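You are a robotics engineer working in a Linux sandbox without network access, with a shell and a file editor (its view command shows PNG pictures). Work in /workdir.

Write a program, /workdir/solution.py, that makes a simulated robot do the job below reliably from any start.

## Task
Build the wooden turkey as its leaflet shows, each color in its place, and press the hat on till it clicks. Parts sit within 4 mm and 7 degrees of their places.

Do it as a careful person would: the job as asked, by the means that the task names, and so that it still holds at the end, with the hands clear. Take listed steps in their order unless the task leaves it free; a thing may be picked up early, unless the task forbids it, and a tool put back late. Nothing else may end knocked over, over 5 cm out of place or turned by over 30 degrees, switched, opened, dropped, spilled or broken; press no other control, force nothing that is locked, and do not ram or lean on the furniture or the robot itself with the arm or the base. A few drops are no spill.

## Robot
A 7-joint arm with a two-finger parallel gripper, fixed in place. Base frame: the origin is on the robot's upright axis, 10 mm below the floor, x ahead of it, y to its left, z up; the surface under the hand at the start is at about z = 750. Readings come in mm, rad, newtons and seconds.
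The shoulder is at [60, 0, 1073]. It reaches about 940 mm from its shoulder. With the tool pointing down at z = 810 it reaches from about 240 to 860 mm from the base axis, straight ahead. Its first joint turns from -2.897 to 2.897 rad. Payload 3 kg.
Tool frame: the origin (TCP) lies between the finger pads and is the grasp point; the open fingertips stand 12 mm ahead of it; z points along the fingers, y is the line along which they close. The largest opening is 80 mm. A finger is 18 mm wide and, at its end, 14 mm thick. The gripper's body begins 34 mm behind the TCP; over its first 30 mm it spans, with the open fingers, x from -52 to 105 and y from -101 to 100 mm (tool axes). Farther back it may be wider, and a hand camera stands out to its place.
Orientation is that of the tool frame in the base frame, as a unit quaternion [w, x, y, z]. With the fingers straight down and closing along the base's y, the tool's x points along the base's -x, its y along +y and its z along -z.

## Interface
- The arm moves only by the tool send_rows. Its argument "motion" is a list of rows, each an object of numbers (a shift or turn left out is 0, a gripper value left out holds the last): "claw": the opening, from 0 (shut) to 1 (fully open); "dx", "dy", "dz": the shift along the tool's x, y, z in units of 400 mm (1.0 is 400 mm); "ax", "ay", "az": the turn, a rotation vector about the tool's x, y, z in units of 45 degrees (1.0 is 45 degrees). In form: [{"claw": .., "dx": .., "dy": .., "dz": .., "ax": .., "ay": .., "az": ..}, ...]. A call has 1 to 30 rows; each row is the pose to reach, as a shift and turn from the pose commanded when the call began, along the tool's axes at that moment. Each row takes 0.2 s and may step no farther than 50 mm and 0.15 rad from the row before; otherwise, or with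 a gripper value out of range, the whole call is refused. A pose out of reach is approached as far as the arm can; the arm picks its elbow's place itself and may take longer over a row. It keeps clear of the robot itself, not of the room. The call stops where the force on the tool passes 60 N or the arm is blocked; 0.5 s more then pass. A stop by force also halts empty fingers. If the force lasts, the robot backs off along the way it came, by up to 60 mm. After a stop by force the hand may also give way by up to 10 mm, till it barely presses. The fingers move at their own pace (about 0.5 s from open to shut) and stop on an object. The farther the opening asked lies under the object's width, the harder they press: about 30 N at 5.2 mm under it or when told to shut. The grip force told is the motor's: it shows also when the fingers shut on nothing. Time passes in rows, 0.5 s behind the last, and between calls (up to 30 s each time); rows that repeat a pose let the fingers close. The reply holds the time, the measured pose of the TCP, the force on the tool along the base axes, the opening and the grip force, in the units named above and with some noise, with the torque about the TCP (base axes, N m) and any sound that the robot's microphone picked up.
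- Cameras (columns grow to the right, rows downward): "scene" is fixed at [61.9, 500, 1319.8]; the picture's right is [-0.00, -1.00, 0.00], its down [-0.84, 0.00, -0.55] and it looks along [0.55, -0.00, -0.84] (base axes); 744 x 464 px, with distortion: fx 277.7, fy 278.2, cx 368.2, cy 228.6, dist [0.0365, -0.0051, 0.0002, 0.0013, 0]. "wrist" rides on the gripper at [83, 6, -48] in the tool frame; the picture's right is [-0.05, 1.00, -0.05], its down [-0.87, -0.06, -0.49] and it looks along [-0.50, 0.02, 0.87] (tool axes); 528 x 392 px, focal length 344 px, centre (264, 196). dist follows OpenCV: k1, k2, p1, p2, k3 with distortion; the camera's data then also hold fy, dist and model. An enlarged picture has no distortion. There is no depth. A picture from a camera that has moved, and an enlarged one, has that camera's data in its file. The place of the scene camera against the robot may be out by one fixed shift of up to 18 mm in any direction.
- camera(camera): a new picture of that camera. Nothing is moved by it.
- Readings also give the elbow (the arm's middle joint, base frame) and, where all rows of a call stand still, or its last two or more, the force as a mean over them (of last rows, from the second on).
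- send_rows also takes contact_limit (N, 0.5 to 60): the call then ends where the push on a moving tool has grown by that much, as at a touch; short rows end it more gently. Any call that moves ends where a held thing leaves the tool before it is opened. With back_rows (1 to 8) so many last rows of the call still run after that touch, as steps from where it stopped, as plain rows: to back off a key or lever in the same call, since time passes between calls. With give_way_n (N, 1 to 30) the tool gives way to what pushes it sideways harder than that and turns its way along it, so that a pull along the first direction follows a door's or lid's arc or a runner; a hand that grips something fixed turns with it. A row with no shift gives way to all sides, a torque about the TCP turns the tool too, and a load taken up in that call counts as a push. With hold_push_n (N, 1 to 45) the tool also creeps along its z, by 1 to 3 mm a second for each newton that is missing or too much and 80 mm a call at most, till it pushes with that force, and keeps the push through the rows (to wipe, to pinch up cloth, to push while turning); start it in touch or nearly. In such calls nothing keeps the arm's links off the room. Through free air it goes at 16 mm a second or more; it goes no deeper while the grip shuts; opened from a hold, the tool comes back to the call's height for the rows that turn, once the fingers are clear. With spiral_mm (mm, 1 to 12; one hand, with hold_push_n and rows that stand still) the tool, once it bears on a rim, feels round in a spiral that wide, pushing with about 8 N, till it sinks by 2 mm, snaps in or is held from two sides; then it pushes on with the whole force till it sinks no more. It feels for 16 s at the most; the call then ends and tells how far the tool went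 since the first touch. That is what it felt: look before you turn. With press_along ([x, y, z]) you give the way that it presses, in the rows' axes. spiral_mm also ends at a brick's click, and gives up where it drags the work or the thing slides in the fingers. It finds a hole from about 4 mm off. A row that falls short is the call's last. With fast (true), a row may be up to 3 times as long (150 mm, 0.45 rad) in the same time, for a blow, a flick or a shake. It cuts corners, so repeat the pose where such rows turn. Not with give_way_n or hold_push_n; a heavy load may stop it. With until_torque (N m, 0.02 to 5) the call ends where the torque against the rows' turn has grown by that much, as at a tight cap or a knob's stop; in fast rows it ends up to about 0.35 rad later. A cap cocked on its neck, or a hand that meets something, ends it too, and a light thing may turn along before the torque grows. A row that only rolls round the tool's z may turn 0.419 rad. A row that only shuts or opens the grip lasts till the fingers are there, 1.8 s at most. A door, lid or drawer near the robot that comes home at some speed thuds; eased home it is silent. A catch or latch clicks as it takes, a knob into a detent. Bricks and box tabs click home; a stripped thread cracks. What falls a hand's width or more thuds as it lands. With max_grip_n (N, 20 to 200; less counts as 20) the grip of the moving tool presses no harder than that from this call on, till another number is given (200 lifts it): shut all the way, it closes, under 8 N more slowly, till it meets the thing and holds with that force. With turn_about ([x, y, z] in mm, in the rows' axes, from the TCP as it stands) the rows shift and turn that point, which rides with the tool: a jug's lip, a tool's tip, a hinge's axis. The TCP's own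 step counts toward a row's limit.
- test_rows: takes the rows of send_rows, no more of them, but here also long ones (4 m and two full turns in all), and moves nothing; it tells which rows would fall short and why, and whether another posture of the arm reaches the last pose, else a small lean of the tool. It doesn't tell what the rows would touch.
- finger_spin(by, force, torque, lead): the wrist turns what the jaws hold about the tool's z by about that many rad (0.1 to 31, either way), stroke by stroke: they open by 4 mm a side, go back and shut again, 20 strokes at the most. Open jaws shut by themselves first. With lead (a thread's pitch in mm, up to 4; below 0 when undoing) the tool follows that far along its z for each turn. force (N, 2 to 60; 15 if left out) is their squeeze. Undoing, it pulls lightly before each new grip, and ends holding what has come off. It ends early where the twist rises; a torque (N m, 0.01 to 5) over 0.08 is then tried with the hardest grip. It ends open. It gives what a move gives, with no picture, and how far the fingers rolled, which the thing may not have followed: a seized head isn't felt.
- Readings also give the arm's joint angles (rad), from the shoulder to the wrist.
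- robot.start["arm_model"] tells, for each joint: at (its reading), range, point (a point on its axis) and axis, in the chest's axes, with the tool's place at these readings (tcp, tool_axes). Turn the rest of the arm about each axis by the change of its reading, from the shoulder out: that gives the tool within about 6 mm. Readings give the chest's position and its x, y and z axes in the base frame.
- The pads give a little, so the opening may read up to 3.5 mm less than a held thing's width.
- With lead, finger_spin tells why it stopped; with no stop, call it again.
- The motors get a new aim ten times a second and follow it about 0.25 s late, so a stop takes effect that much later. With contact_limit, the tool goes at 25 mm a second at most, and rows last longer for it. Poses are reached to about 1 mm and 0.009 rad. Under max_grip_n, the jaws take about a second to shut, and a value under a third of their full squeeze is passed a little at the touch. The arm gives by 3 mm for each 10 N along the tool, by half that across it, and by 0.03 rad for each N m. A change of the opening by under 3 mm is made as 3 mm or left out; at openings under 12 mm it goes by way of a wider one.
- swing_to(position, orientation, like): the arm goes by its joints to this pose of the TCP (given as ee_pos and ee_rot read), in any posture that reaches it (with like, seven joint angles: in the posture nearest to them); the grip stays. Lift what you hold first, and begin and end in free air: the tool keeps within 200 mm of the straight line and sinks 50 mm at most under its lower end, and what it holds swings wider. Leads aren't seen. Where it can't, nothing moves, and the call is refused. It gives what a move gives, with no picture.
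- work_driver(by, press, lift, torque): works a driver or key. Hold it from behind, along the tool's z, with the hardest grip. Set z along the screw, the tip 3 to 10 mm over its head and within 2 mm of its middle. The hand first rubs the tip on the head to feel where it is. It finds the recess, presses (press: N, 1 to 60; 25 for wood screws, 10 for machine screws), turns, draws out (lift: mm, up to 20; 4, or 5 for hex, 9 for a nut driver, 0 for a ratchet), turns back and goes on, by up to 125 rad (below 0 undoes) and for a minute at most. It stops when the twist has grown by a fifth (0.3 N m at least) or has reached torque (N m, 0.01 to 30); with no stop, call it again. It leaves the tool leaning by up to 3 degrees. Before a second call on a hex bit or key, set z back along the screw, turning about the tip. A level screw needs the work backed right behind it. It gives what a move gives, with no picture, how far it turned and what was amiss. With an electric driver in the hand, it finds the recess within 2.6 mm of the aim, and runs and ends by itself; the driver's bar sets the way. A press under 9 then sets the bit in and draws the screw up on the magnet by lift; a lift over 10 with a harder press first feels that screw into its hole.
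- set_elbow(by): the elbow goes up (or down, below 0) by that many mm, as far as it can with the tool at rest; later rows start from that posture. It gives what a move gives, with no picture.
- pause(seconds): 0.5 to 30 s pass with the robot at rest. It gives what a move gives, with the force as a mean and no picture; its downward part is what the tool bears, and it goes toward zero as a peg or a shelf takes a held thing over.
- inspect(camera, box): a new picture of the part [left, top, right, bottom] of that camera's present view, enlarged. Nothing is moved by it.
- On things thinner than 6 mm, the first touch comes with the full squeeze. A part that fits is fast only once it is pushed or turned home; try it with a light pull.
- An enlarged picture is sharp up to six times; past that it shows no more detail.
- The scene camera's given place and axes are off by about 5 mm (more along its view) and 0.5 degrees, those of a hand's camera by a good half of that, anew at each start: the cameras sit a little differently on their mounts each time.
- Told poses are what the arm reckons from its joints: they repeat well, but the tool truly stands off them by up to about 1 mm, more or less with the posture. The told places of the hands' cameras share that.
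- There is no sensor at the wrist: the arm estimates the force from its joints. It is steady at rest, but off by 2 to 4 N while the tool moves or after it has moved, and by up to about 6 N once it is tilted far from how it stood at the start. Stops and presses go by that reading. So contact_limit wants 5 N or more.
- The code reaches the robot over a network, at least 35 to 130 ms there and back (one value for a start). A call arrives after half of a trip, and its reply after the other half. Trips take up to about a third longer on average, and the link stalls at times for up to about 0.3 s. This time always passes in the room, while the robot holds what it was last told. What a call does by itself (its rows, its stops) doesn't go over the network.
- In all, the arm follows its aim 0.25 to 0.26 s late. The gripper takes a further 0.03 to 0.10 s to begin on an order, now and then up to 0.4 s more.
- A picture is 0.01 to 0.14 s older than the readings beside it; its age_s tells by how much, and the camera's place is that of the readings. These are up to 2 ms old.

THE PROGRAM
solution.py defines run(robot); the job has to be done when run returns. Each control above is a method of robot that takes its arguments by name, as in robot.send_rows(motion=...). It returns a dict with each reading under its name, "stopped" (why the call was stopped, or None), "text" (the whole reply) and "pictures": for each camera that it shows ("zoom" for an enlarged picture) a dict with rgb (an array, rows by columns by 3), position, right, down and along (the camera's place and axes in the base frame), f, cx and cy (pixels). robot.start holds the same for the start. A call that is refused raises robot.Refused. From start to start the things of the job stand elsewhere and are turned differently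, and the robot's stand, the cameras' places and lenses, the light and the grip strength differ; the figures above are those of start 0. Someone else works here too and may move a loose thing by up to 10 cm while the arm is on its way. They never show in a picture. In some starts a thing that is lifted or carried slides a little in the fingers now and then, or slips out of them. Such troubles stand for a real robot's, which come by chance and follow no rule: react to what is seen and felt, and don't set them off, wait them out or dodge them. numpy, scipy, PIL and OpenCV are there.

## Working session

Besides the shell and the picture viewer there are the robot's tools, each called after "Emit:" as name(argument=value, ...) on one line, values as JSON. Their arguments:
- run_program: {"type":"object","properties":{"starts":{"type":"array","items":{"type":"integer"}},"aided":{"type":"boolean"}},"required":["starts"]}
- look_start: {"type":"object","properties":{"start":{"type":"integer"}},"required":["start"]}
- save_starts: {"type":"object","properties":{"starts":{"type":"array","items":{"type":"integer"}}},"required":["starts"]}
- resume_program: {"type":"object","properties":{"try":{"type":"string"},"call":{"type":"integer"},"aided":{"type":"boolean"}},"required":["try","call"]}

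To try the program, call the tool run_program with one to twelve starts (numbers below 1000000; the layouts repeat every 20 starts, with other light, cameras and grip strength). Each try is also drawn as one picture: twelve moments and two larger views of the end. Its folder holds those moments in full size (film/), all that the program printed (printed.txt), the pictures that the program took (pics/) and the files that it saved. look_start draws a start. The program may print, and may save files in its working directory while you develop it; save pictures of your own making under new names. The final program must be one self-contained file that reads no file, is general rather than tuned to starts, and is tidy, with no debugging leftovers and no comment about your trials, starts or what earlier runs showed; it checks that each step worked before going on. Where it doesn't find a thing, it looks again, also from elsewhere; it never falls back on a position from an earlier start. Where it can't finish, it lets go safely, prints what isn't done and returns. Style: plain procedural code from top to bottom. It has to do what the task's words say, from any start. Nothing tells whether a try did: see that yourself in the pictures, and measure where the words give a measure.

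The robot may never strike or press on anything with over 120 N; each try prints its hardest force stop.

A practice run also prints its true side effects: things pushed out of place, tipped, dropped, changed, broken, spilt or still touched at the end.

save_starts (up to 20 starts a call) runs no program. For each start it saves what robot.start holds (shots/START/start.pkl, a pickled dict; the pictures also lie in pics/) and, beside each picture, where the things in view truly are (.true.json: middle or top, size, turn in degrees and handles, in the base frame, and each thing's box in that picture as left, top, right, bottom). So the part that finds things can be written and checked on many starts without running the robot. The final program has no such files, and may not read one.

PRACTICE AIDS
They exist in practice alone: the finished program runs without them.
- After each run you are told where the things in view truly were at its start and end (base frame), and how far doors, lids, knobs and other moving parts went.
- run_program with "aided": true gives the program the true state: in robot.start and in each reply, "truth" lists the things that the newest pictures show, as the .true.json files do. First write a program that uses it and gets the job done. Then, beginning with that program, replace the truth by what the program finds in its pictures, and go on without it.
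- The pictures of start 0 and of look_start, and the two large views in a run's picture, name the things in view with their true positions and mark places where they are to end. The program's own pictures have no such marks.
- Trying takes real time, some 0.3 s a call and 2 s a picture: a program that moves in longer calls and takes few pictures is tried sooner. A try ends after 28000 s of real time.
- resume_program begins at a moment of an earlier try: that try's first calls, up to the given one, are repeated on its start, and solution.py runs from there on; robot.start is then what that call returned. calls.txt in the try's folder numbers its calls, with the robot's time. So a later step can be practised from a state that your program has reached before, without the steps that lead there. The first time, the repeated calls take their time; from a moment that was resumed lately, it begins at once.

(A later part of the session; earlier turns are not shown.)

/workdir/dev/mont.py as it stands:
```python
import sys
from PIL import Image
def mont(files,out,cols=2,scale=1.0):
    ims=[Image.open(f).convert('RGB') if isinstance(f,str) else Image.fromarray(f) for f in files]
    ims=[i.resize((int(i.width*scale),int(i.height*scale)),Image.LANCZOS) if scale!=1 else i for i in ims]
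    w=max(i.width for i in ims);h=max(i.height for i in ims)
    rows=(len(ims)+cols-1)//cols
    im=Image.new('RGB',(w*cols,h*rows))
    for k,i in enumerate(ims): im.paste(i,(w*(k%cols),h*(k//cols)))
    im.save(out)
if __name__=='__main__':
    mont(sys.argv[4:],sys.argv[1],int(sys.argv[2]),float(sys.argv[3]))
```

```bash
cd /workdir && cat dev/src/6_work.py dev/dbg.py
```

```text
# ---------------------------------------------------------------- handling parts

LOOSE, RIDING, FLAT = (3, 3, 0.7, 1.5, 1.5, 4), (1, 1, 1, 2, 2, 2), (4, 4, 0.5, 0.1, 0.1, 2)


def name_of(thing):
    return " ".join(word for word in (thing["colour"], thing["kind"]) if word)


def place_at(thing, pose):
    thing["pose"] = pose
    if thing["base"]:
        thing["within"] = inverse(thing["base"]["pose"]) @ pose
    known_things()


def follow(thing, pictures, reach, spread, rise=1):
    """Fits anew a thing that may have shifted or risen by so much. False where it is seen to be gone."""
    others, poses = neighbours(thing, thing["pose"]), [thing["pose"] @ shift(0, 0, z) for z in range(0, rise, 3)]
    if sum(len(outline(thing, picture, 160, blockers(picture, others))[0]) for picture in pictures) < 20:
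        return True
    starts = (thing["pose"], search(thing, pictures, poses, reach, 1.4, 1.2, others)[0][1])
    fits = [refine(dict(thing, pose=pose), pictures, spread, others, reaches=(3, 2, 1.2)) for pose in starts]
    pose, share = fits[int(fits[1][1] > fits[0][1] + 0.05)]
    if share > 0.4:
        place_at(thing, pose)
    return share > 0.4


def close_pictures(robot, thing, radius):
    spot = key_of(thing) if thing["kind"] == "body" else middle_of(thing)
    views = [view_pose(spot, heading(spot) + swing, slant, 150 + 1.2 * radius)
             for swing, slant in ((-55, 38), (0, 22), (55, 38))]
    return look_from(robot, views, ball(spot, radius, 8))


def examine(robot, part):
    """Finds from near just how a loose part stands or lies."""
    pictures = close_pictures(robot, part, shape(part["kind"])["radius"] + 15)
    others, poses = neighbours(part, part["pose"]), [part["pose"]]
    if part["kind"] == "head" and lean(part["pose"]) > 15:
        pivot = sized(shift(0, 0, BALL))
        level = part["pose"] @ pivot @ turn(z=heading(part["pose"][2]))
        poses += [level @ turn(y=tip) @ turn(z=roll) @ inverse(pivot) for tip in (-10, 0, 10) for roll in range(0, 360, 15)]
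    rough = search(part, pictures, poses, 6, 2, 1.5, others)[:4]
    merit, pose = max((settle(part, pose, pictures) for _, pose in rough), key=lambda fit: fit[0])
    if merit < 0.35:
        raise RuntimeError(f"the {name_of(part)} is not where it was")
    place_at(part, pose)
    for holder in of_kind("holder"):
        if 20 < distance(holder["pose"], pose) < 120:
            follow(holder, pictures, 4, FLAT)


def fetch(robot, plan):
    """Takes hold of a part and lifts it out of where it is."""
    part, width = plan["part"], plan["width"]
    set_grip(robot, width + SLACK)
    travel(robot, tool_on(part, plan["grasp"]) @ shift(0, 0, -HOVER), plan["take joints"])
    W["retreat"] = W["aim"]
    for back in (32, 0):
        if not follow(part, [look(robot, corners_of(part))], 4, LOOSE):
            raise RuntimeError(f"the {name_of(part)} is not under the hand")
        move(robot, tool_on(part, plan["grasp"]) @ shift(0, 0, -back), 3 + back / 3, contact_limit=9)
    off = apply(inverse(W["tool"]), W["aim"][:3, 3]) * (1, 0, 1)
    set_grip(robot, 0)
    if not -4.5 < W["opening"] - width < 3:
        raise RuntimeError(f"the fingers missed the {name_of(part)}")
    out = way_out(squared(part))
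    W.update({"held": part, "in hand": shift(off) @ inverse(W["aim"]) @ squared(part),
              "retreat": shift(out * HOVER) @ W["aim"]})
    part["base"] = None
    move(robot, shift(out * SLOT_DEPTH) @ W["aim"], 3, contact_limit=20)
    move(robot, W["retreat"], 15)
    check_hold(look(robot, corners_of(part)), -0.03)


def check_hold(picture, margin=0.06):
    """Sees how the held part sits between the fingers; it may have slid or turned there."""
    part, tool, picture = W["held"], W["tool"], dict(picture, load=[])
    others = neighbours(part, part["pose"])
    spread = (0.7, 0.3, 0.7, 0.7, 2, 0.7) if W["opening"] < 7 else (1, 0.5, 1, 2, 2, 2)
    slips = [tool @ shift(x, 0, z) @ turn(y=a) @ W["in hand"]
             for x in (-4, 0, 4) for z in (-4, 0, 4, 8) for a in range(-16, 17, 4)]
    starts = [part["pose"]] + [pose for _, pose in search(part, [picture], slips, probe=1.5, others=others)[:2]]
    fits = [refine(dict(part, pose=pose), [picture], spread, others, tool) for pose in starts]
    pose, share = max(fits, key=lambda fit: fit[1] + 0.08 * (fit is fits[0]))
    if share > max(0.6, refine(part, [picture], (0.01,) * 6, others, reaches=(1.2,))[1] + margin):
        part["pose"], W["in hand"] = pose, inverse(tool) @ pose


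def check_base(robot, base, pictures):
    """Sees the held part and what it is to go on in one picture, so that the camera's errors cancel.
    The picture joins the given ones, which were taken since the last touch."""
    seen = base if not base or base["kind"] == "holder" else W["body"]
    points = [corners_of(thing) for thing in (W["held"], base) if thing and thing is not W["body"]]
    pictures.append(look(robot, np.vstack(points + [ball(key_of(W["body"]), 65, 8)] * (seen is W["body"]))))
    check_hold(pictures[-1])
    if seen and not follow(seen, pictures, 8, FLAT if seen is W["body"] else (0.4,) * 6):
        raise RuntimeError(f"the {name_of(seen)} is not where it was")
    if base and base["kind"] == "head":
        follow(base, pictures, 3, RIDING)


def press(robot, out, force, **options):
    """Presses the held part toward its seat, and eases off again."""
    along = (-out @ W["aim"][:3, :3]).tolist()
    note(robot.send_rows(motion=[{"dz": 0.0}] * 15, hold_push_n=force, press_along=along, **options))
    for _ in range(4):
        push = W["force"] @ out
        if push < 5:
            break
        try_move(robot, shift(out * max(1, 0.2 * push)) @ W["aim"], 2)
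    W["aim"] = W["tool"]


def put(robot, plan):
    """Brings the held part to a place, lines it up by sight, sets it in and lets it go."""
    part, base, pictures = W["held"], plan["base"], []

    def goal():
        return base["pose"] @ plan["within"] if base else plan["within"]

    def over(height):
        return shift(out * height) @ goal() @ inverse(W["in hand"])

    def to_go():
        return goal()[:3, 3] - part["pose"][:3, 3]

    out = way_out(goal() if base else np.eye(4))
    W["retreat"] = None
    travel(robot, shift(0, 0, 50) @ over(HOVER), plan["leave joints"])
    check_base(robot, base, pictures)
    move(robot, over(HOVER), 15)
    W["retreat"] = W["aim"]
    for aside in ((0, 0), (0, 1.6), (0, -1.6), (2.5, 0), (-2.5, 0)):
        for _ in range(3):
            move(robot, over(NEAR), 5, contact_limit=12)
            check_base(robot, base, pictures)
            if np.linalg.norm(to_go() + out * NEAR) < 2:
                break
        seat = shift(to_go() + goal()[:3, :2] @ aside + W["tool"][:3, 3] - W["aim"][:3, 3]) @ W["aim"]
        move(robot, shift(out * (NEAR - 5)) @ seat, 2, contact_limit=9)
        try_move(robot, shift(-out * 0.7) @ seat, 1.2, contact_limit=7)
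        if base and base["kind"] == "head":
            press(robot, out, 44, spiral_mm=4)
        elif base and -to_go() @ out > 2 and out[2] > 0.95:
            press(robot, out, 12, spiral_mm=4)
        elif base and 2 < -to_go() @ out < 17:
            try_move(robot, shift(out * (to_go() @ out)) @ W["aim"], 1.2, contact_limit=11)
        pictures = []
        if base is W["body"] and -to_go() @ out < 3:
            check_base(robot, base, [])
        if not base or -to_go() @ out < 3:
            let_go(robot, plan["width"])
            part["base"] = base if base and base["kind"] != "holder" else None
            return place_at(part, goal())
        move(robot, shift(out * (NEAR + to_go() @ out)) @ W["aim"], 3, contact_limit=20)
    raise RuntimeError(f"the {name_of(part)} did not go in")


def let_go(robot, width):
    W.update(held=None, retreat=W["aim"] @ shift(0, 0, -HOVER))
    set_grip(robot, width + SLACK)
    move(robot, W["aim"] @ shift(0, 0, -25), 4, contact_limit=12)
    move(robot, W["retreat"], 15)
    W["retreat"] = None


# ---------------------------------------------------------------- the job

def sits_in(part, place):
    kind, colour, base, within = place
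    if (part["kind"], part["colour"]) != (kind, colour) or part["base"] is not base or base["pose"] is None:
        return False
    ideal = dict(part, pose=base["pose"] @ within)
    return (np.linalg.norm(middle_of(part) - middle_of(ideal)) < 3.5
            and angle_between(part["pose"][:3, 2], ideal["pose"][:3, 2]) < 6)


def open_places(places):
    return [place for place in places if not any(sits_in(part, place) for part in W["parts"])]


def next_move(parts, place):
    for direct in (True, False):
        plans = [plan for plan in (plan_for(part, *place[2:], direct) for part in parts) if plan]
        best = min(plans, key=lambda plan: plan["cost"], default=None)
        if best and (best["cost"] < EASY or not direct):
            return best
    raise RuntimeError(f"no way was found to bring a {place[1]} {place[0]} to its place")


def advance(robot, place, places):
    """Moves a part to a place, or to where it can be taken better."""
    if W["held"]:
        return put(robot, next_move([W["held"]], place))
    parts = [part for part in of_kind(place[0])
             if part["colour"] == place[1] and not any(sits_in(part, other) for other in places)]
    if not parts:
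        raise RuntimeError(f"no {place[1]} {place[0]} was found")
    part = parts[0] if len(parts) == 1 else next_move(parts, place)["part"]
    examine(robot, part)
    plan = next_move([part], place)
    stand = plan["base"]
    if stand and stand["kind"] == "holder" and not follow(stand, close_pictures(robot, stand, 35), 8, FLAT):
        raise RuntimeError("a holder is not where it was")
    fetch(robot, plan)
    put(robot, plan)


def check_turkey(robot):
    """Looks the turkey over and notes how each part sits on it. Returns those that have left it."""
    pictures, gone = close_pictures(robot, W["body"], 135), []
    if not follow(W["body"], pictures, 10, FLAT):
        raise RuntimeError("the body is not where it was")
    for part in W["parts"]:
        if part["base"] and (part["pose"] is None or not follow(part, pictures, 3, (2, 2, 2, 3, 3, 3), 22)):
            part["pose"] = part["base"] = None
            known_things()
            gone.append(part)
    return gone


def build(robot, steps):
    places, due = sum(steps, []), []
    for step in steps:
        due += step
        for _ in range(3 * len(due)):
            if not open_places(due):
                break
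            advance(robot, open_places(due)[0], places)
            if not open_places(due) and check_turkey(robot):
                raise RuntimeError("a part has left its place")
        if open_places(due):
            raise RuntimeError("a part does not stay in its place")


def back_off(robot):
    """Gets the hand clear after some trouble."""
    note(robot.pause(seconds=1.0))
    if W["held"] and W["opening"] < 2:
        W["held"]["pose"], W["held"] = None, None
    if not W["held"] and W["reply"]["grasp_force"] > 5:
        set_grip(robot, max(13, W["opening"] + 7))
    if W["retreat"] is not None:
        try_move(robot, W["retreat"], 4, contact_limit=25)
    W["retreat"] = None


def look_again(robot, offset):
    """Goes over the whole table for what has moved or fallen."""
    pictures = survey(robot, offset)
    for thing in of_kind("body") + of_kind("rack") + of_kind(*KIT):
        if thing is not W["held"] and not thing["base"]:
            merit, pose = settle(thing, thing["pose"], best_views(pictures, middle_of(thing)))
            place_at(thing, pose if merit > 0.45 else None)
    if W["body"]["pose"] is None and not find(W["body"], pictures):
        raise RuntimeError("the body was not found")
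    if len(of_kind("rack")) < 2:
        find_racks(pictures)
    check_turkey(robot)
    for part in W["parts"]:
        if part["pose"] is None:
            find(part, pictures)


def run(robot):
    wake(robot)
    steps = []
    for attempt in range(12):
        try:
            if attempt:
                back_off(robot)
            if steps:
                look_again(robot, (0, 7, -7)[attempt % 3])
            else:
                steps = leaflet_steps(take_stock(robot))
            build(robot, steps)
            break
        except (RuntimeError, robot.Refused) as trouble:
            print("Trouble:", trouble)
    for kind, colour, _, _ in open_places(sum(steps, [])):
        print("Not done:", colour, kind)


# ======== dev wrapper
import pickle,time,traceback,copy,sys
np.set_printoptions(precision=2,suppress=True,linewidth=200)
LOG=open('log.txt','w');RECF=open('rec.pkl','wb');NP=[0];TROUBLES=[0];MAXT=3
def L(*a): print(f"[{W.get('reply',{}).get('time',0):.0f}|{time.process_time():.0f}]",*a,file=LOG,flush=True)
def snap(): return dict(W,shapes={},lens=None,clutter=None,reply=None)
def dpose(a,b):
    d=inverse(a)@b;return np.r_[d[:3,3],np.degrees(rotation_vector(d))].round(1)
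def wrap(name):
    def deco(g):
        f=globals()[name];globals()[name]=lambda *a,**k:g(f,*a,**k)
    return deco
TRUTH=[None]
@wrap('look')
def _(f,robot,points=None):
    p=f(robot,points);p['n']=NP[0];NP[0]+=1
    pickle.dump((dict(p,maps={},rgb=cv2.imencode('.jpg',p['rgb'],[1,97,cv2.IMWRITE_JPEG_SAMPLING_FACTOR,cv2.IMWRITE_JPEG_SAMPLING_FACTOR_444])[1]),snap(),TRUTH[0],[x.name for x in traceback.extract_stack() if x.name not in('_','<lambda>')][-4:]),RECF);RECF.flush();return p
@wrap('note')
def _(f,reply,target=None):
    a=f(reply,target)
    extra={k:v for k,v in reply.items() if k not in KEYS0 and not k.startswith('stopped')}
    if target is not None and (reply['stopped'] or np.linalg.norm(W['force'])>6 or distance(target,W['tool'])>1.3) or extra and reply['time']>0:
        L('   mv',None if target is None else (W['tool'][:3,3]-target[:3,3]).round(1),'F',W['force'],reply['stopped'] and reply['stopped'][:70],extra or '')
    return a
KEYS0={'time',"joints allow a turn about the tool's z of",'ee_pos','ee_rot','wrist_force','ft_torque','gripper_width','grasp_force','joint angles','elbow','chest position','chest axes','stopped','text','pictures','truth','mean force','mean_force'}
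@wrap('find')
def _(f,t,P):
    r=f(t,P);L('find',t['kind'],t['colour'],round(t['merit'],2),r and (middle_of(t).round(),round(lean(t['pose']))));return r
SH=[]
@wrap('refine')
def _(f,*a,**k):
    r=f(*a,**k);SH.append(round(float(r[1]),2));return r
@wrap('follow')
def _(f,t,P,*a):
    p0=t['pose'];SH.clear();r=f(t,P,*a);L('  follow',name_of(t),[p['n'] for p in P],SH,dpose(p0,t['pose']),'' if r else 'NO');return r
@wrap('check_hold')
def _(f,p,*a):
    p0=W['held']['pose'];SH.clear();r=f(p,*a);L('  hold',p['n'],SH,dpose(p0,W['held']['pose']),'w',W['opening']);return r
@wrap('examine')
def _(f,robot,t):
    p0=t['pose'];SH.clear();f(robot,t);L('EXAMINE',name_of(t),NP[0]-1,SH,dpose(p0,t['pose']),'at',middle_of(t).round(1),'lean',round(lean(t['pose']),1))
@wrap('fetch')
def _(f,robot,m):
    T=tool_on(m['part'],m['grasp']);L('FETCH call',CALLS[0],name_of(m['part']),'cost',round(m['cost'],1),'w',round(m['width'],1),'tilt',round(180-lean(T)),'to',m['base'] and m['base']['kind']);f(robot,m)
@wrap('put')
def _(f,robot,m):
    save();L('PUT call',CALLS[0],name_of(m['part']),'cost',round(m['cost'],1),'to',m['base'] and m['base']['kind']);f(robot,m)
@wrap('advance')
def _(f,*a):
    save();L('ADV call',CALLS[0]);f(*a)
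@wrap('let_go')
def _(f,robot,*a):
    L('  release F',W['force']);f(robot,*a)
@wrap('take_stock')
def _(f,robot):
    if 'ans' not in W: W['ans']=f(robot)
    print(' '.join(''.join(c[0] for c in v) for v in W['ans'].values()),round(W['scale'],3));pickle.dump(dict(W,shapes={}),open('w0.pkl','wb'));return W['ans']
def save(): pickle.dump(dict(W,shapes={},lens=dict(W['lens'],rgb=W['lens']['rgb'].shape),reply=None),open(f'w_{CALLS[0]}.pkl','wb'))
class Stop(BaseException): pass
_print=print
def print(*a,**k):
    _print(*a,**k)
    if a and a[0]=='Trouble:':
        L('TROUBLE call',CALLS[0],a[1],[x.name+':'+str(x.lineno) for x in traceback.extract_tb(sys.exc_info()[2]) if x.name not in('_','<lambda>')]);TROUBLES[0]+=1
        if TROUBLES[0]>=MAXT: raise Stop()
CALLS=[0]
@wrap('run')
def _(f,robot0):
    class R:
        start=robot0.start;Refused=robot0.Refused
        def __getattr__(s,k):
            g=getattr(robot0,k)
            def h(**kw):
                CALLS[0]+=1
                try: r=g(**kw)
                except robot0.Refused as e: L('REFUSED',k,str(e)[:200],kw.get('position'),kw.get('like'));raise
                if k=='inspect': TRUTH[0]=r.get('truth')
                if 'hold_push_n' in kw: L('  PUSH',kw['hold_push_n'],' | '.join(l for l in r['text'].split('\n') if not l.startswith(('joint','chest','elbow','ee_rot','time'))))
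                return r
            return h
    try: f(R())
    except Stop: pass
    except Exception: print(traceback.format_exc()[-700:])
    L('END')

RESUME=None
@wrap('wake')
def _(f,robot):
    if not RESUME: return f(robot)
    W.clear();W.update(pickle.load(open(f'/workdir/runs/{RESUME[0]}/w_{RESUME[1]}.pkl','rb')));W['lens']['rgb']=np.zeros(W['lens']['rgb'],np.uint8);CALLS[0]=RESUME[1];W['reply']={};note(robot.pause(seconds=.5))
```

```bash
cd /workdir && cat dev/src/4_find.py; cat dev/build.sh dev/res.sh dev/lg.sh dev/ed.py
```

```text
# ---------------------------------------------------------------- finding things

KEYS = {  # a point well inside the main colour of each kind
    "large": (0, 0, 85), "small": (0, 0, 62), "wing": (0, 0, 50), "head": (0, 0, 60), "hat": (0, 0, 12),
    "pumpkin": (0, 0, 14), "body": (0, 21, 70), "rack": (0, 0, RACK_TOP),
    "leaflet": apply(SHEET, (TOP_VIEW[0], 0, TOP_VIEW[1] + 12)),
}
GRID = np.dstack([*np.meshgrid(np.arange(-500, 1050, 4.0), np.arange(-1050, 1050, 4.0)), np.zeros((525, 388))])


def key_of(thing):
    return apply(thing["pose"], np.multiply(KEYS[thing["kind"]], W["scale"]))


def ways_to_rest(kind):
    """The ways in which a kind of thing stands or lies, the likeliest first: for each, its turns."""
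    def spun(tip, span, step, rolls=(0,)):
        return [turn(z=a) @ turn(x=tip) @ turn(z=roll) for a in range(0, span, step) for roll in rolls]

    if kind in BLADES:
        return [spun(0, 180, 15), spun(90, 360, 10)]
    return {"head": [spun(83, 360, 12, (-60, 60))], "body": [spun(0, 360, 6)], "rack": [spun(0, 180, 3)],
            "hat": [spun(0, 1, 1), spun(112, 360, 15), spun(180, 1, 1)], "leaflet": [spun(0, 360, 5)],
            "pumpkin": [spun(0, 1, 1), spun(90, 360, 15), spun(135, 360, 20)]}[kind]


def resting(kind, turned, spot):
    """The pose in which a turned thing rests on the ground with its key point over a spot."""
    key = key_of({"kind": kind, "pose": turned})
    floor = ground(spot) if kind in KIT else W["table"]
    return shift(*(spot - key)[:2], floor - apply(turned, shape(kind)["corners"])[:, 2].min()) @ turned


def in_sight(picture, points, covers=()):
    """Which points lie in a picture, and clear of the fingers and of the main pieces of some things."""
    clear = np.ones(picture["rgb"].shape[:2], np.float32)
    solid = [apply(pose, FINGER) for pose in picture["fingers"]]
    for corners in solid + [apply(thing["pose"], shape(thing["kind"])["pieces"][0][1]) for thing in covers]:
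        cv2.fillConvexPoly(clear, cv2.convexHull(project(picture, corners).astype(np.int32)), 0)
    pixels = project(picture, points)
    return in_frame(picture, pixels) & (sample(clear, pixels) > 0.99)


def likely_spots(pictures, tone, height, size, count):
    """Where the pictures agree on a patch of a tone, about that large and that high over the table."""
    points = GRID + (0, 0, W["table"] + height)
    total, views = 0, 1
    for picture in pictures:
        seen = in_sight(picture, points, of_kind("leaflet", "body"))
        total, views = total + seen * sample(tone_map(picture, tone), project(picture, points)), views + seen
    votes = (total / views).astype(np.float32)
    votes = cv2.GaussianBlur(votes, (0, 0), size / 16) - 0.8 * cv2.GaussianBlur(votes, (0, 0), size / 4)
    peaks = (votes == cv2.dilate(votes, np.ones((11, 11)))) & (votes > 0.04)
    return points[peaks][np.argsort(-votes[peaks])[:count]]


def best_views(pictures, spot, count=5):
    seeing = [picture for picture in pictures if in_sight(picture, spot[None])[0]]
    return sorted(seeing, key=lambda picture: -pixels_per_mm(picture, spot))[:count]


def neighbours(thing, pose):
    """What may hide a thing that has some pose, with what rides on it."""
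    spot, before = middle_of(dict(thing, pose=pose)), thing["pose"]
    thing["pose"] = pose
    found = [dict(other) for other in known_things(thing, W["held"]) if other["kind"] not in ("rack", "leaflet")
             and np.linalg.norm(middle_of(other) - spot) < 130 + shape(other["kind"])["radius"]]
    thing["pose"] = before
    known_things()
    return found


def settle(thing, pose, pictures):
    """Fits a thing from a rough pose. Returns how well the pictures bear it out, and the pose."""
    others, spread = neighbours(thing, pose), (6, 6, W["table doubt"], 0.1, 0.1, 4)
    if thing["kind"] in KIT:
        spread = (4, 4, 2, 2, 2, 8) if lean(pose) < 10 else (4, 4, 4, 8, 8, 8)
    pose, share = refine(dict(thing, pose=pose), pictures, spread, others, reaches=(6, 4, 3, 2))
    contrast = search(thing, pictures, [pose], others=others)[0][0]
    return np.sqrt(share * max(contrast, 0)), pose


def sightings(thing, pictures, turns):
    """Where a thing may rest in one of some turns: (merit, pose), the best first."""
    kind = thing["kind"]
    tone = thing["colour"] or ("rack" if kind == "rack" else "walnut")
    size = {"rack": 260, "body": 100, "leaflet": 50}.get(kind, 1.3 * shape(kind)["radius"] if lean(turns[0]) else 26)
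    height = key_of(dict(thing, pose=resting(kind, turns[0], np.zeros(3))))[2] - W["table"] + 5
    count, reach = (9, 9 + size / 7) if kind in KIT else (4, 15 + size / 3)
    found = []
    for spot in likely_spots(pictures, tone, height, size, count):
        poses = [resting(kind, turned, spot) for turned in turns]
        views, others = best_views(pictures, spot), neighbours(thing, poses[0]) if kind != "body" else ()
        rough = search(thing, views[:3], poses, reach, 2.2 + reach / 20, 2.5 + size / 60)[:5]
        rough = search(thing, views, [pose for _, pose in rough], 6, 2, 2.5, others)[:2]
        if rough[0][0] > 0.06:
            found.append(max((settle(thing, pose, views) for _, pose in rough), key=lambda fit: fit[0]))
    return sorted(found, key=lambda fit: -fit[0])


def is_taken(thing, pose):
    """Whether something else is known to be where a thing would be."""
    key = key_of(dict(thing, pose=pose))
    for other in known_things(thing):
        local = apply(inverse(other["pose"]), key)[None]
        pieces = [piece[1:] for piece in shape(other["kind"])["pieces"]]
        if other["kind"] in (*KIT, "leaflet", thing["kind"]) and gap_to(pieces, local) < 2.5:
            return True
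        if other["kind"] == "body" and gap_to(pieces[:1], local) < 1:
            return True
    return False


def find(thing, pictures):
    """Looks for a thing all over some pictures, and notes its pose, or None."""
    best, thing["pose"], thing["base"] = (0.3, None), None, None
    for turns, weight in zip(ways_to_rest(thing["kind"]), (1, 0.9, 0.8)):
        fits = [(merit * weight, pose) for merit, pose in sightings(thing, pictures, turns)]
        best = max([best] + [fit for fit in fits if not is_taken(thing, fit[1])], key=lambda fit: fit[0])
        if best[0] > 0.6:
            break
    thing["merit"], thing["pose"] = best
    return thing["pose"] is not None


def learn_tones(pictures):
    """Finds what neutral grey and the table look like in this light."""
    tones = np.vstack([tone_of(cv2.resize(p["rgb"][:290], None, fx=0.2, fy=0.2, interpolation=cv2.INTER_AREA))
                       .reshape(-1, 3) for p in pictures])
    warmth = tones[:, 0] + tones[:, 1]
    low, high = np.percentile(warmth, (2, 12))
    W["neutral"] = np.median(tones[(warmth >= low) & (warmth <= high)], axis=0)
    W["table tone"] = np.median(tones, axis=0)
    W["neutral"][2] = W["table tone"][2] - 0.2
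    racks = of_kind("rack")
    if racks:
        square = box(np.linspace(-1, 1, 9), np.linspace(-1, 1, 9), (1,)) * (*RACK, RACK_TOP) * W["scale"]
        rim = square[np.abs(square[:, 0]) > 110] * (1.12, 1, 0)
        W["neutral"] = tone_at(pictures, np.vstack([apply(rack["pose"], 0.9 * square) for rack in racks]))
        W["table tone"] = tone_at(pictures, np.vstack([apply(rack["pose"], rim) for rack in racks]))
    for picture in pictures:
        picture["maps"].clear()


def tone_at(pictures, points):
    colours = [sample(cv2.blur(p["rgb"], (3, 3)), project(p, points))[in_sight(p, points)] for p in pictures]
    return np.median(tone_of(np.vstack(colours)), axis=0)


def find_clutter(pictures):
    """Fences the hand into the area that is seen to be open, since walls may stand beyond it, and
    takes every wide patch of the table that is neither bare nor known for an obstacle."""
    bearings, ranges = np.meshgrid(np.radians(np.arange(-150, 150, 0.5)), np.arange(300, 1100, 6.0))
    points = np.dstack([ranges * np.cos(bearings), ranges * np.sin(bearings), np.full(ranges.shape, W["table"])])
    bare = views = 0
    for picture in pictures:
        tones = tone_of(sample(cv2.blur(picture["rgb"], (5, 5)), project(picture, points)))
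        seen = in_sight(picture, points, of_kind("leaflet", "body", *KIT))
        bare = bare + seen * (np.linalg.norm((tones - W["table tone"])[..., :2], axis=-1) < 0.065)
        views = views + seen
    free = (bare > 0.3 * views) | (ground(points) > W["table"])
    known = cKDTree(np.vstack([cloud_of(thing)[:, :2] for thing in known_things()]))
    free |= known.query(points[..., :2], distance_upper_bound=9)[0] < 9
    free = cv2.morphologyEx(free.astype(np.uint8), cv2.MORPH_OPEN, np.ones((3, 3)))
    _, labels, sizes, _ = cv2.connectedComponentsWithStats(free)
    table = points[labels == 1 + sizes[1:, cv2.CC_STAT_AREA].argmax()]
    W["fence"] = ConvexHull(np.vstack([table, lathe(((480, 0),))])[:, :2]).equations
    blocked = (free == 0) & (np.cumsum(free, axis=0) > 8)
    blocked = cv2.morphologyEx(blocked.astype(np.uint8), cv2.MORPH_OPEN, np.ones((7, 7)))
    rim = blocked > cv2.erode(blocked, np.ones((3, 3)))
    top = points[::2, ::2][blocked[::2, ::2] > 0] + (0, 0, 100)
    W["clutter"] = np.vstack([top] + [points[rim] + (0, 0, z) for z in range(10, 101, 10)])


def ring(bearings, radius, slant, away, height=0):
    return [view_pose(apply(turn(z=a), (radius, 0, W["table"] + height)), a, slant, away) for a in bearings]


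def survey(robot, offset=0):
    """Pictures of the whole work area, from a near arc and a far one."""
    middle = heading(W["body bearing"]) + offset
    return look_from(robot, ring(middle + np.arange(-48, 49, 16), 560, 30, 450)
                     + ring(middle - np.arange(-45, 46, 15), 730, 22, 420))


def find_body_and_leaflet(robot):
    pictures, first = [], heading(W["tool"][:3, 3])
    for bearings in ((-25, 0, 25), (40, 12, -12, -40), (-60, 60)):
        pictures += look_from(robot, ring(first + np.array(bearings), 600, 36, 480))
        learn_tones(pictures)
        if find(W["body"], pictures):
            W["body bearing"] = W["body"]["pose"][:3, 3]
            behind = np.linalg.norm(W["body bearing"][:2]) + 190
            pictures += look_from(robot, ring(heading(W["body bearing"]) + np.array((12, -12)), behind, 48, 470, 90))
            if find(W["leaflet"], pictures) and find(W["body"], pictures):
                return pictures
    raise RuntimeError("the turkey's body and the leaflet were not both found")


def measure_body(robot):
    """Looks at the body from all round, to learn its pose, the kit's size and the camera's seat."""
    body = W["body"]
    centre, bearing = key_of(body), heading(W["body bearing"])
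    views = [view_pose(centre + apply(turn(z=bearing), (0, aside, 0)), bearing + swing, slant, away)
             for swing, slant, away, aside in ((-80, 35, 260, 0), (0, 38, 380, 150), (0, 25, 450, 0),
                                               (0, 25, 190, 0), (0, 38, 380, -150), (80, 35, 260, 0), (170, 20, 230, 0))]
    pictures = look_from(robot, views, ball(centre, 68, 12))
    rough, trials = (body["pose"], W["mount"], W["scale"]), []
    for half_turn in (0, 180):
        body["pose"] = shift(centre) @ turn(z=half_turn) @ shift(-centre) @ rough[0]
        W.update(mount=rough[1], scale=rough[2], shapes={})
        trials.append((calibrate(body, pictures), body["pose"], W["mount"], W["scale"]))
    share, body["pose"], mount, scale = max(trials, key=lambda trial: trial[0])
    W.update({"mount": mount, "scale": scale, "shapes": {}, "table": body["pose"][2, 3], "table doubt": 0.3})
    if share < 0.6:
        raise RuntimeError("what was taken for the body doesn't fit its shape")


def find_racks(pictures):
    W["things"] = [thing for thing in W["things"] if thing["kind"] not in ("rack", "holder")]
    for _ in LAST_HOLDER:
        find(new_thing("rack"), pictures)
    for rack in of_kind("rack"):
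        place = rack["pose"][:3, 3]
        if rack["pose"][:2, 1] @ place[:2] < 0:
            rack["pose"] = rack["pose"] @ turn(z=180)
        on_left = np.cross(W["body bearing"], place)[2] > 0
        for x, y in (*HOLDERS, LAST_HOLDER[int(on_left)]):
            new_thing("holder", None, rack, sized(shift(x, y, RACK_TOP)))
    learn_tones(pictures)


def read_leaflet(robot):
    """The colours of the feathers and pumpkins, from left to right, as the view from above shows them."""
    spots = {"large": [((x - 2, 70.3), (x, 70.3), (x + 2, 70.3)) for x in (53.3, 78.3, 103.3, 126.7, 151.7)],
             "small": [((x - 2, 57.3), (x, 57.3), (x + 2, 57.3)) for x in (73.3, 95, 113.3, 136.7)],
             "pumpkin": [((x - 5, 23.5), (x, 18.5), (x + 5, 23.5)) for x in (63.7, 146.3)]}
    leaflet, readings = W["leaflet"], []
    for aside, slant in ((-15, 32), (15, 32), (0, 42), (-30, 25), (30, 25)):
        panel = apply(leaflet["pose"] @ sized(PAGE), (box((-62, 62), (-40, 40), (0,)) + (*TOP_VIEW, 0)) * W["scale"])
        view = view_pose(panel.mean(0), heading(leaflet["pose"][:, 1]) + aside, slant, 340)
        for picture in look_from(robot, [view], panel):
            pose = search(leaflet, [picture], [leaflet["pose"]], 10, 1.5, 1.5)[0][1]
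            pose, share = refine(dict(leaflet, pose=pose), [picture], (4, 4, 2, 0.5, 0.5, 3), frame=shift(panel.mean(0)))
            reading = {}
            for kind, places in spots.items():
                tones = [tone_at([picture], apply(pose @ sized(PAGE), np.c_[place, np.zeros(3)] * W["scale"]))
                         - W["neutral"] for place in places]
                reading[kind] = min(itertools.permutations(KIT[kind]), key=lambda order: sum(
                    np.linalg.norm((tone - TONES[name])[:2]) ** 2 for tone, name in zip(tones, order)))
            if share > 0.5:
                if reading in readings:
                    return reading
                readings.append(reading)
    raise RuntimeError("the leaflet could not be read")


def wake(robot):
    """Takes down what the robot tells of itself at the start."""
    start = robot.start
    W.clear()
    W.update({"things": [], "shapes": {}, "scale": 0.96, "mount": np.eye(4), "table": 745.0, "table doubt": 8,
              "clutter": np.zeros((1, 3)), "fence": np.array([[0, 0, -99]]), "held": None, "retreat": None})
    note(start)
    W["chest"] = shift(start["chest position"])
    W["chest"][:3, :3] = np.transpose(start["chest axes"])
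    W["arm"] = {key: np.array(start["arm_model"][key], float) for key in ("at", "range", "point", "axis")}
    W["arm"].update(tool=inverse(W["chest"]) @ W["tool"], range=W["arm"]["range"] + (0.08, -0.08))
    W["arm"]["range"][3, 0] = 0.62  # the elbow stays a little bent
    W["lens"] = picture_from(start["pictures"]["wrist"], W["tool"], W["opening"])
    W["camera"] = inverse(W["tool"]) @ W["lens"]["told"]
    camera = np.vstack([apply(W["camera"], CAMERA_CASE), box((30,), (-8, 8), (-80, -100))])
    W["hand"] = [(corners, faces_of(corners)) for corners in (*HAND_PIECES, camera)]
    W["finger"] = [(corners, faces_of(corners)) for corners in FINGER_PIECES]
    W["body"], W["leaflet"] = new_thing("body"), new_thing("leaflet")
    W["pegs"] = [new_thing("peg", None, W["body"], sized(shift(x, y, PLATE_TOP))) for x, y in PEGS]
    W["parts"] = [new_thing(kind, colour) for kind, colours in KIT.items() for colour in colours]


def take_stock(robot):
    """Finds the body, the leaflet, the racks and the parts. Returns what the leaflet asks for."""
    first_pictures = find_body_and_leaflet(robot)
    measure_body(robot)
    pictures = survey(robot)
    find_racks(pictures)
    if not find(W["leaflet"], first_pictures):
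        raise RuntimeError("the leaflet was not found")
    for part in W["parts"]:
        find(part, pictures)
    find_clutter(pictures)
    return read_leaflet(robot)

#!/bin/bash
# build.sh [extra dev file appended]
cd /workdir
cat dev/src/*.py > dev/lib.py
cat dev/lib.py $1 > solution.py
#!/bin/bash
cd /workdir; dev/build.sh dev/dbg.py; echo "RESUME=('$1',$2)" >> solution.py; [ -n "$3" ] && cat $3 >> solution.py; true
#!/bin/bash
# lg.sh run [from to]  (sim seconds)
awk -v a=${2:-0} -v b=${3:-99999} '{t=substr($1,2)+0; if(t>=a&&t<=b)print}' /workdir/runs/$1/log.txt | sed -E "s/\{\"joints allow[^]]*\]\}//; s/  +/ /g; s/\[ /[/g; s/ \]/]/g" | cut -c1-${4:-260}
def sub(n,a,b):
    import glob
    f=glob.glob(f'/workdir/dev/src/{n}_*.py')[0] if isinstance(n,int) else n
    s=open(f).read();assert s.count(a)==1,(f,a,s.count(a));open(f,'w').write(s.replace(a,b))
def fn(name,text):
    """replace a top-level function"""
    import glob,re
    for f in glob.glob('/workdir/dev/src/*.py'):
        s=open(f).read();m=re.search(r'^def '+name+r'\(.*?(?=^\S|\Z)',s+'',re.S|re.M)
        if m:
            e=re.search(r'\n[^\s)]',s[m.start():]);end=m.start()+1+e.start() if e else len(s)
            old=s[m.start():end];tail=old[len(old.rstrip('\n')):]
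            open(f,'w').write(s[:m.start()]+(text.strip('\n')+tail if text else '')+s[end:]);return
    raise KeyError(name)
```

```bash
cd /workdir && cat dev/common.py dev/show.py dev/t_plan.py; ls runs | tail -20; dev/lg.sh 016_start54 0 99999 200 | tail -60
```

```text
import sys,pickle,time; sys.path.insert(0,'/workdir/dev')
import lib
from lib import *
from mont import mont
np.set_printoptions(precision=2,suppress=True,linewidth=180)
def reset():
    W.clear();W.update(shapes={},scale=.96,mount=np.eye(4),neutral=np.array([-.06,-.03,4.65]))
def rough_neutral(pics):
    t=np.vstack([tone_of(cv2.resize(p['rgb'][:290],None,fx=.2,fy=.2,interpolation=cv2.INTER_AREA)).reshape(-1,3) for p in pics])
    s=t[:,0]+t[:,1];lo,hi=np.percentile(s,(2,12));W['neutral']=np.median(t[(s>lo)&(s<hi)],0)
def draw(p,things,k=1,crop=None,others=()):
    im=cv2.resize(p['rgb'],None,fx=k,fy=k,interpolation=cv2.INTER_CUBIC);im=np.clip(im*(120/im.mean()),0,255).astype(np.uint8)
    for t in things:
        if t['pose'] is None: continue
        X,n,tn=outline(t,p,120,blockers(p,others))
        for q in project(p,X): cv2.circle(im,tuple(np.int32(((q+.5)*k-.5)*16)),14,(0,255,0),-1,shift=4)
    if crop:
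        c=project(p,middle_of(things[0]))*k;im=cv2.getRectSubPix(im,(crop,crop),(float(c[0]),float(c[1])))
    return im
def true_pose(t): return shift(t['centre'][0],t['centre'][1],t['foot_top_z'][0])@turn(z=t['yaw'])
def ortho(P,F,hx,hy,res=1.0,rows=300):
    X=np.stack(np.meshgrid(np.arange(-hx,hx+1e-6,res),-np.arange(-hy,hy+1e-6,res)),-1);X=np.dstack([X,np.zeros(X.shape[:2])]);X=apply(F,X)
    best=np.full(X.shape[:2],-1.);im=np.zeros(X.shape[:2]+(3,),np.uint8)
    for p in P:
        u=project(p,X);ok=in_frame(p,u)&(u[...,1]<rows);w=unit(eye(p)[:3,3]-X)@F[:3,2]*ok
        v=cv2.remap(p['rgb'],u.astype(np.float32),None,cv2.INTER_CUBIC);m=(w>best)&ok;im[m]=v[m];best[m]=w[m]
    return im
def load(s):
    tr,o,st=pickle.load(open(f'/workdir/runs/010_start{s}/survey.pkl','rb'));reset()
    body,w=pickle.load(open(f'/workdir/dev/cal_{s}.pkl','rb'));W.update(w)
    return tr,[picture_from(x[2],x[1],80) for x in o],body
import glob
def stock(s):
    f=sorted(glob.glob(f'/workdir/runs/*_start{s}/stock.pkl'))[-1];REC,st,w,ans=pickle.load(open(f,'rb'))
    W.clear();W.update(w)
    return [dict(p,rgb=cv2.imdecode(p['rgb'],1),tool=T,joints=q,load=[]) for p,T,q in REC],st,ans
def survey_of(P):
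    z=[abs(p['f']-W['lens']['f'])>1 for p in P];i=z.index(True);return [p for p,k in zip(P[i:],z[i:]) if not k]
def recs(run):
    f=open(f'/workdir/runs/{run}/rec.pkl','rb');R=[]
    while True:
        try: R.append(pickle.load(f))
        except Exception: return R
def use(r):
    p,w,tr,st=r;W.clear();W.update(w);return dict({'load':[]},**dict(p,rgb=cv2.imdecode(p['rgb'],1),maps={}))
def state(run,call):
    W.clear();W.update(pickle.load(open(f'/workdir/runs/{run}/w_{call}.pkl','rb')));W['lens']['rgb']=np.zeros(W['lens']['rgb'],np.uint8)
def dpose(a,b):
    d=inverse(a)@b;return np.r_[d[:3,3],np.degrees(rotation_vector(d))].round(1)
# show.py run cols scale n n n... : pictures with the overlay of the state before the fit (negative n: no overlay)
from common import *
R=recs(sys.argv[1]);ims=[]
for a in sys.argv[4:]:
    n=abs(int(a));p=use(R[n]);th=[t for t in known_things() if t['kind'] not in('leaflet','rack')]
    im=draw(p,[],1)
    if a[0]!='-':
      for t in th:
        X,_,_=outline(t,p,80,blockers(p,[o for o in th if o is not t]))
        for q in project(p,X): cv2.circle(im,tuple(np.int32(q*16)),12,(0,255,0),-1,shift=4)
    cv2.putText(im,f"{n} {R[n][3][-2]}/{R[n][3][-1]}",(4,16),0,.5,(255,255,0),1);ims.append(im)
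mont(ims,'view/s.png',int(sys.argv[2]),float(sys.argv[3]))
from common import *
for s in sys.argv[1:]:
    if s.isdigit(): w,ans=pickle.load(open(f'dev/w_{s}.pkl','rb'))
    else: w=pickle.load(open(f'runs/{s}/w0.pkl','rb'));ans=w['ans']
    W.clear();W.update(w);W['shapes']={};t0=time.time();out=''
    for g,(x,y) in zip(W['pegs'],PEGS): g['within']=sized(shift(x,y,PLATE_TOP))
    for step in leaflet_steps(ans):
        for place in step:
            kind,col,base,within=place
            for k in range(4):
                parts=[p for p in W['parts'] if p['kind']==kind and p['colour']==col and not p['base']]
                try: m=next_move([p for p in parts if p['pose'] is not None],place)
                except RuntimeError:
                    out+=f' {kind[:2]}:FAIL';parts[0].update(base=base,within=within);known_things();break
                p=m['part'];T=tool_on(p,m['grasp']);G=inverse(squared(p))@T
                goal=m['base']['pose']@m['within'] if m['base'] else m['within']
                out+=f" {kind[:2]}{'' if m['base'] is base else '*'}:{m['cost']:.1f}"+(f"(w{m['width']:.0f},{180-lean(T):.0f},{180-lean(goal@G):.0f},{hand_room(goal@G,m['width']+SLACK,surroundings(p)):.0f})" if kind not in('large',) or m['cost']>4 else '')
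                p['pose']=goal
                if m['base'] is base: p.update(base=base,within=m['within']);break
    print(s,out,round(time.time()-t0),flush=True)
011_start24
011_start29
012_start50
012_start51
013_start50
013_start52
013_start53
013_start54
013_start55
013_start56
013_start57
013_start58
013_start59
014_start54
014_start56
015_start53
015_start54
015_start56
015_start57
016_start54
[1107|32] follow cream small [71, 72, 73] [0.72, 0.72] [0.3 0.1 -0.2 0.2 -0.3 0.1] 
[1107|32] follow brown head [71, 72, 73] [0.63, 0.55] [-0.2 0.3 0.8 0.2 0.7 0.4] 
[1107|32] follow dark wing [71, 72, 73] [0.83, 0.83] [-0.1 -0.2 0.2 -0.1 0.1 0.1] 
[1107|32] follow black hat [71, 72, 73] [] [0. -0. -0. 0. 0. -0.] 
[1107|32] ADV call 801
[1107|32] PUT call 801 dark wing cost 1.5 to body
[1115|33] hold 74 [0.93, 0.93, 0.92, 0.93] [0. 0. -0. -0. 0. -0.] w 34.2
[1115|33] follow body [74] [0.81, 0.81] [-0.3 -0.3 -0.3 -0. -0. -0.2] 
[1120|33] hold 75 [0.89, 0.89, 0.89, 0.85] [0. -0. 0. -0. 0. -0.] w 34.2
[1120|33] follow body [74, 75] [0.83, 0.83] [-0. 0.1 -0.1 -0. -0. -0.] 
[1128|33] hold 76 [0.83, 0.49, 0.82, 0.75] [-0. 0.6 0. -0.2 0. 0.2] w 34.2
[1128|33] follow body [76] [0.77, 0.77] [-0.1 -0.2 0.3 -0. -0. 0.] 
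[1128|33] release F [2.1 0.6 0.2]
[1144|33] follow body [77, 78, 79] [0.86, 0.86] [0.3 0.3 0.1 0. -0. 0.1] 
[1144|33] follow red large [77, 78, 79] [0.93, 0.93] [-0. 0. 0. 0. 0.1 0.1] 
[1144|33] follow red large [77, 78, 79] [0.95, 0.95] [0.1 -0.1 0. -0. -0.2 -0.4] 
[1144|34] follow orange large [77, 78, 79] [0.97, 0.96] [-0.1 -0.3 -0.1 -0.1 0.2 -0.2] 
[1144|34] follow orange large [77, 78, 79] [0.94, 0.94] [0.3 -0. 0.2 -0.1 0. -0.7] 
[1144|34] follow yellow large [77, 78, 79] [0.94, 0.94] [-0. -0.1 0.4 -0.1 0.2 0.1] 
[1144|34] follow green small [77, 78, 79] [0.88, 0.88] [0.2 -0.2 -0.1 -0.1 -0.1 0.3] 
[1144|34] follow green small [77, 78, 79] [0.73, 0.72] [-0. -0.3 -1.1 -0.1 -0.2 -1.] 
[1144|34] follow cream small [77, 78, 79] [0.79, 0.79] [0.1 0. 0.4 0.2 -0.2 0.2] 
[1144|34] follow cream small [77, 78, 79] [0.76, 0.76] [0.1 -0.3 0.6 -0.2 0.1 0.3] 
[1144|34] follow brown head [77, 78, 79] [0.69, 0.69] [0.4 -1.3 -1.6 -2.2 -0.9 1.2] 
[1144|34] follow dark wing [77, 78, 79] [0.67, 0.66] [0.5 -0.4 -0.7 -0. 0.4 1.5] 
[1144|34] follow dark wing [77, 78, 79] [0.86, 0.86] [-0.3 0.2 -0.4 0.1 -0.1 0.1] 
[1144|35] follow black hat [77, 78, 79] [0.91, 0.91] [-0.1 -0.6 -0.6 0.9 0.3 0.2] 
[1144|35] ADV call 826
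[1159|35] follow holder [80, 81, 82] [] [0. 0. 0. -0. -0. -0.] 
[1159|35] EXAMINE orange pumpkin 82 [] [0. -0.2 0.7 -0.3 -0.9 0.] at [206. 346.7 773.7] lean 0.2
[1159|38] FETCH call 836 orange pumpkin cost 2.7 w 6.4 tilt 15 to peg
[1170|38] follow orange pumpkin [83] [0.93, 0.93] [0.7 1.1 0.7 0.6 -0.1 -0.1] 
[1173|38] follow orange pumpkin [84] [0.91, 0.91] [0.2 0.6 -0.1 1.3 -0.6 -0.4] 
[1182|38] hold 85 [0.84, 0.84, 0.8, 0.45] [-1.1 -0.7 -0. -0.8 1.1 -0.1] w 4.3
[1182|38] PUT call 851 orange pumpkin cost 2.7 to peg
[1186|38] mv [-0.8 1. 0.5] F [1.6 -0.1 -0.7] None 
[1189|39] hold 86 [0.89, 0.86, 0.83, 0.78] [0.5 -0.4 0.4 -0.2 -0.6 0.1] w 3.8
[1189|39] follow body [86] [0.77, 0.77] [0. 0.2 -0. 0. -0. -0.1] 
[1194|39] hold 87 [0.91, 0.91, 0.88, 0.88] [0. -0. 0. 0. 0. 0.] w 3.8
[1194|39] follow body [86, 87] [0.81, 0.81] [-0. -0. 0.1 0. -0. -0.] 
[1199|39] mv [0.1 0.5 13.5] F [-1.5 0.5 0.2] stopped in row 16: the force on the tool changed by as much as was ask 
[1199|39] PUSH 12 ee_pos: [510.8, 272.9, 813.4] | wrist_force: [-0.8, 0.5, 1.4] | mean force: [-1.06, -0.73, 6.91] | ft_torque: [-0.03, 0.08, 0.1] | gripper_width: 4.9 | grasp_force: 53.9 | the tool w
[1209|39] mv None F [-0.8 0.5 1.4] stopped in row 15: it sank and bears again, or is held from two sides; {'the tool went since the first touch': [1.9, 3.6, -9.4]}
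[1213|39] hold 88 [0.92, 0.9, 0.88, 0.25] [0.9 0.4 -0.9 0.7 -1.1 -0.] w 4.9
[1213|39] follow body [88] [0.76, 0.76] [1.3 -0.2 0.1 0. -0. 0.5] 
[1215|39] hold 89 [0.88, 0.8, 0.88, 0.85] [0. -0. 0. 0. 0. -0.] w 4.9
[1215|39] follow body [88, 89] [0.83, 0.83] [-0.2 -0.1 0.2 0. 0. 0.] 
[1221|39] mv [0.7 0. 13.5] F [0.2 0.7 0.4] stopped in row 16: the force on the tool changed by as much as was ask 
[1221|39] PUSH 12 ee_pos: [512.2, 271.7, 813.2] | wrist_force: [0.2, 1.6, 0.3] | mean force: [-0.31, 0.01, 6.77] | ft_torque: [-0.07, 0.13, 0.33] | gripper_width: 4.9 | grasp_force: 54.4 | the tool we
[1227|39] mv None F [0.2 1.6 0.3] stopped in row 15: it sank and bears again, or is held from two sides; {'the tool went since the first touch': [3.5, -0.2, -10.5]}
[1227|39] release F [0.2 1.6 0.3]
[1232|39] ADV call 876
[1249|40] EXAMINE white pumpkin 92 [0.88] [0.6 0.3 -0.2 0.4 -1.5 1.] at [503.3 -10.7 773.8] lean 0.3
[1249|44] FETCH call 887 white pumpkin cost 3.5 w 5.8 tilt 15 to peg
[1259|44] follow white pumpkin [93] [0.81, 0.81] [1. 0.1 0.7 0.5 -0.1 -4.2] 
[1262|44] follow white pumpkin [94] [0.78, 0.78] [0.3 -0.3 -0.6 0.1 -0.8 -3.2] 
[1270|44] hold 95 [0.88, 0.81, 0.89, 0.66] [0.4 -0.3 0.7 -0.2 -0.3 -0.1] w 3.8
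[1270|44] PUT call 900 white pumpkin cost 3.5 to peg
[1270|44] TROUBLE call 900 a pose is out of reach ['run:1515', 'build:1468', 'advance:1445', 'put:1368', 'travel:702']
[1270|44] END
```

```bash
cd /workdir && cp -r dev/src bak/src_ctx4_start && cd /workdir && PYTHONPATH=dev python3 dev/show.py 016_start54 3 1.0 86 87 88 89 77 78
```

```text
Traceback (most recent call last):
  File "/workdir/dev/show.py", line 2, in <module>
    from common import *
  File "/workdir/dev/common.py", line 2, in <module>
    import lib
  File "/workdir/dev/lib.py", line 9, in <module>
    import cv2
ModuleNotFoundError: No module named 'cv2'
```

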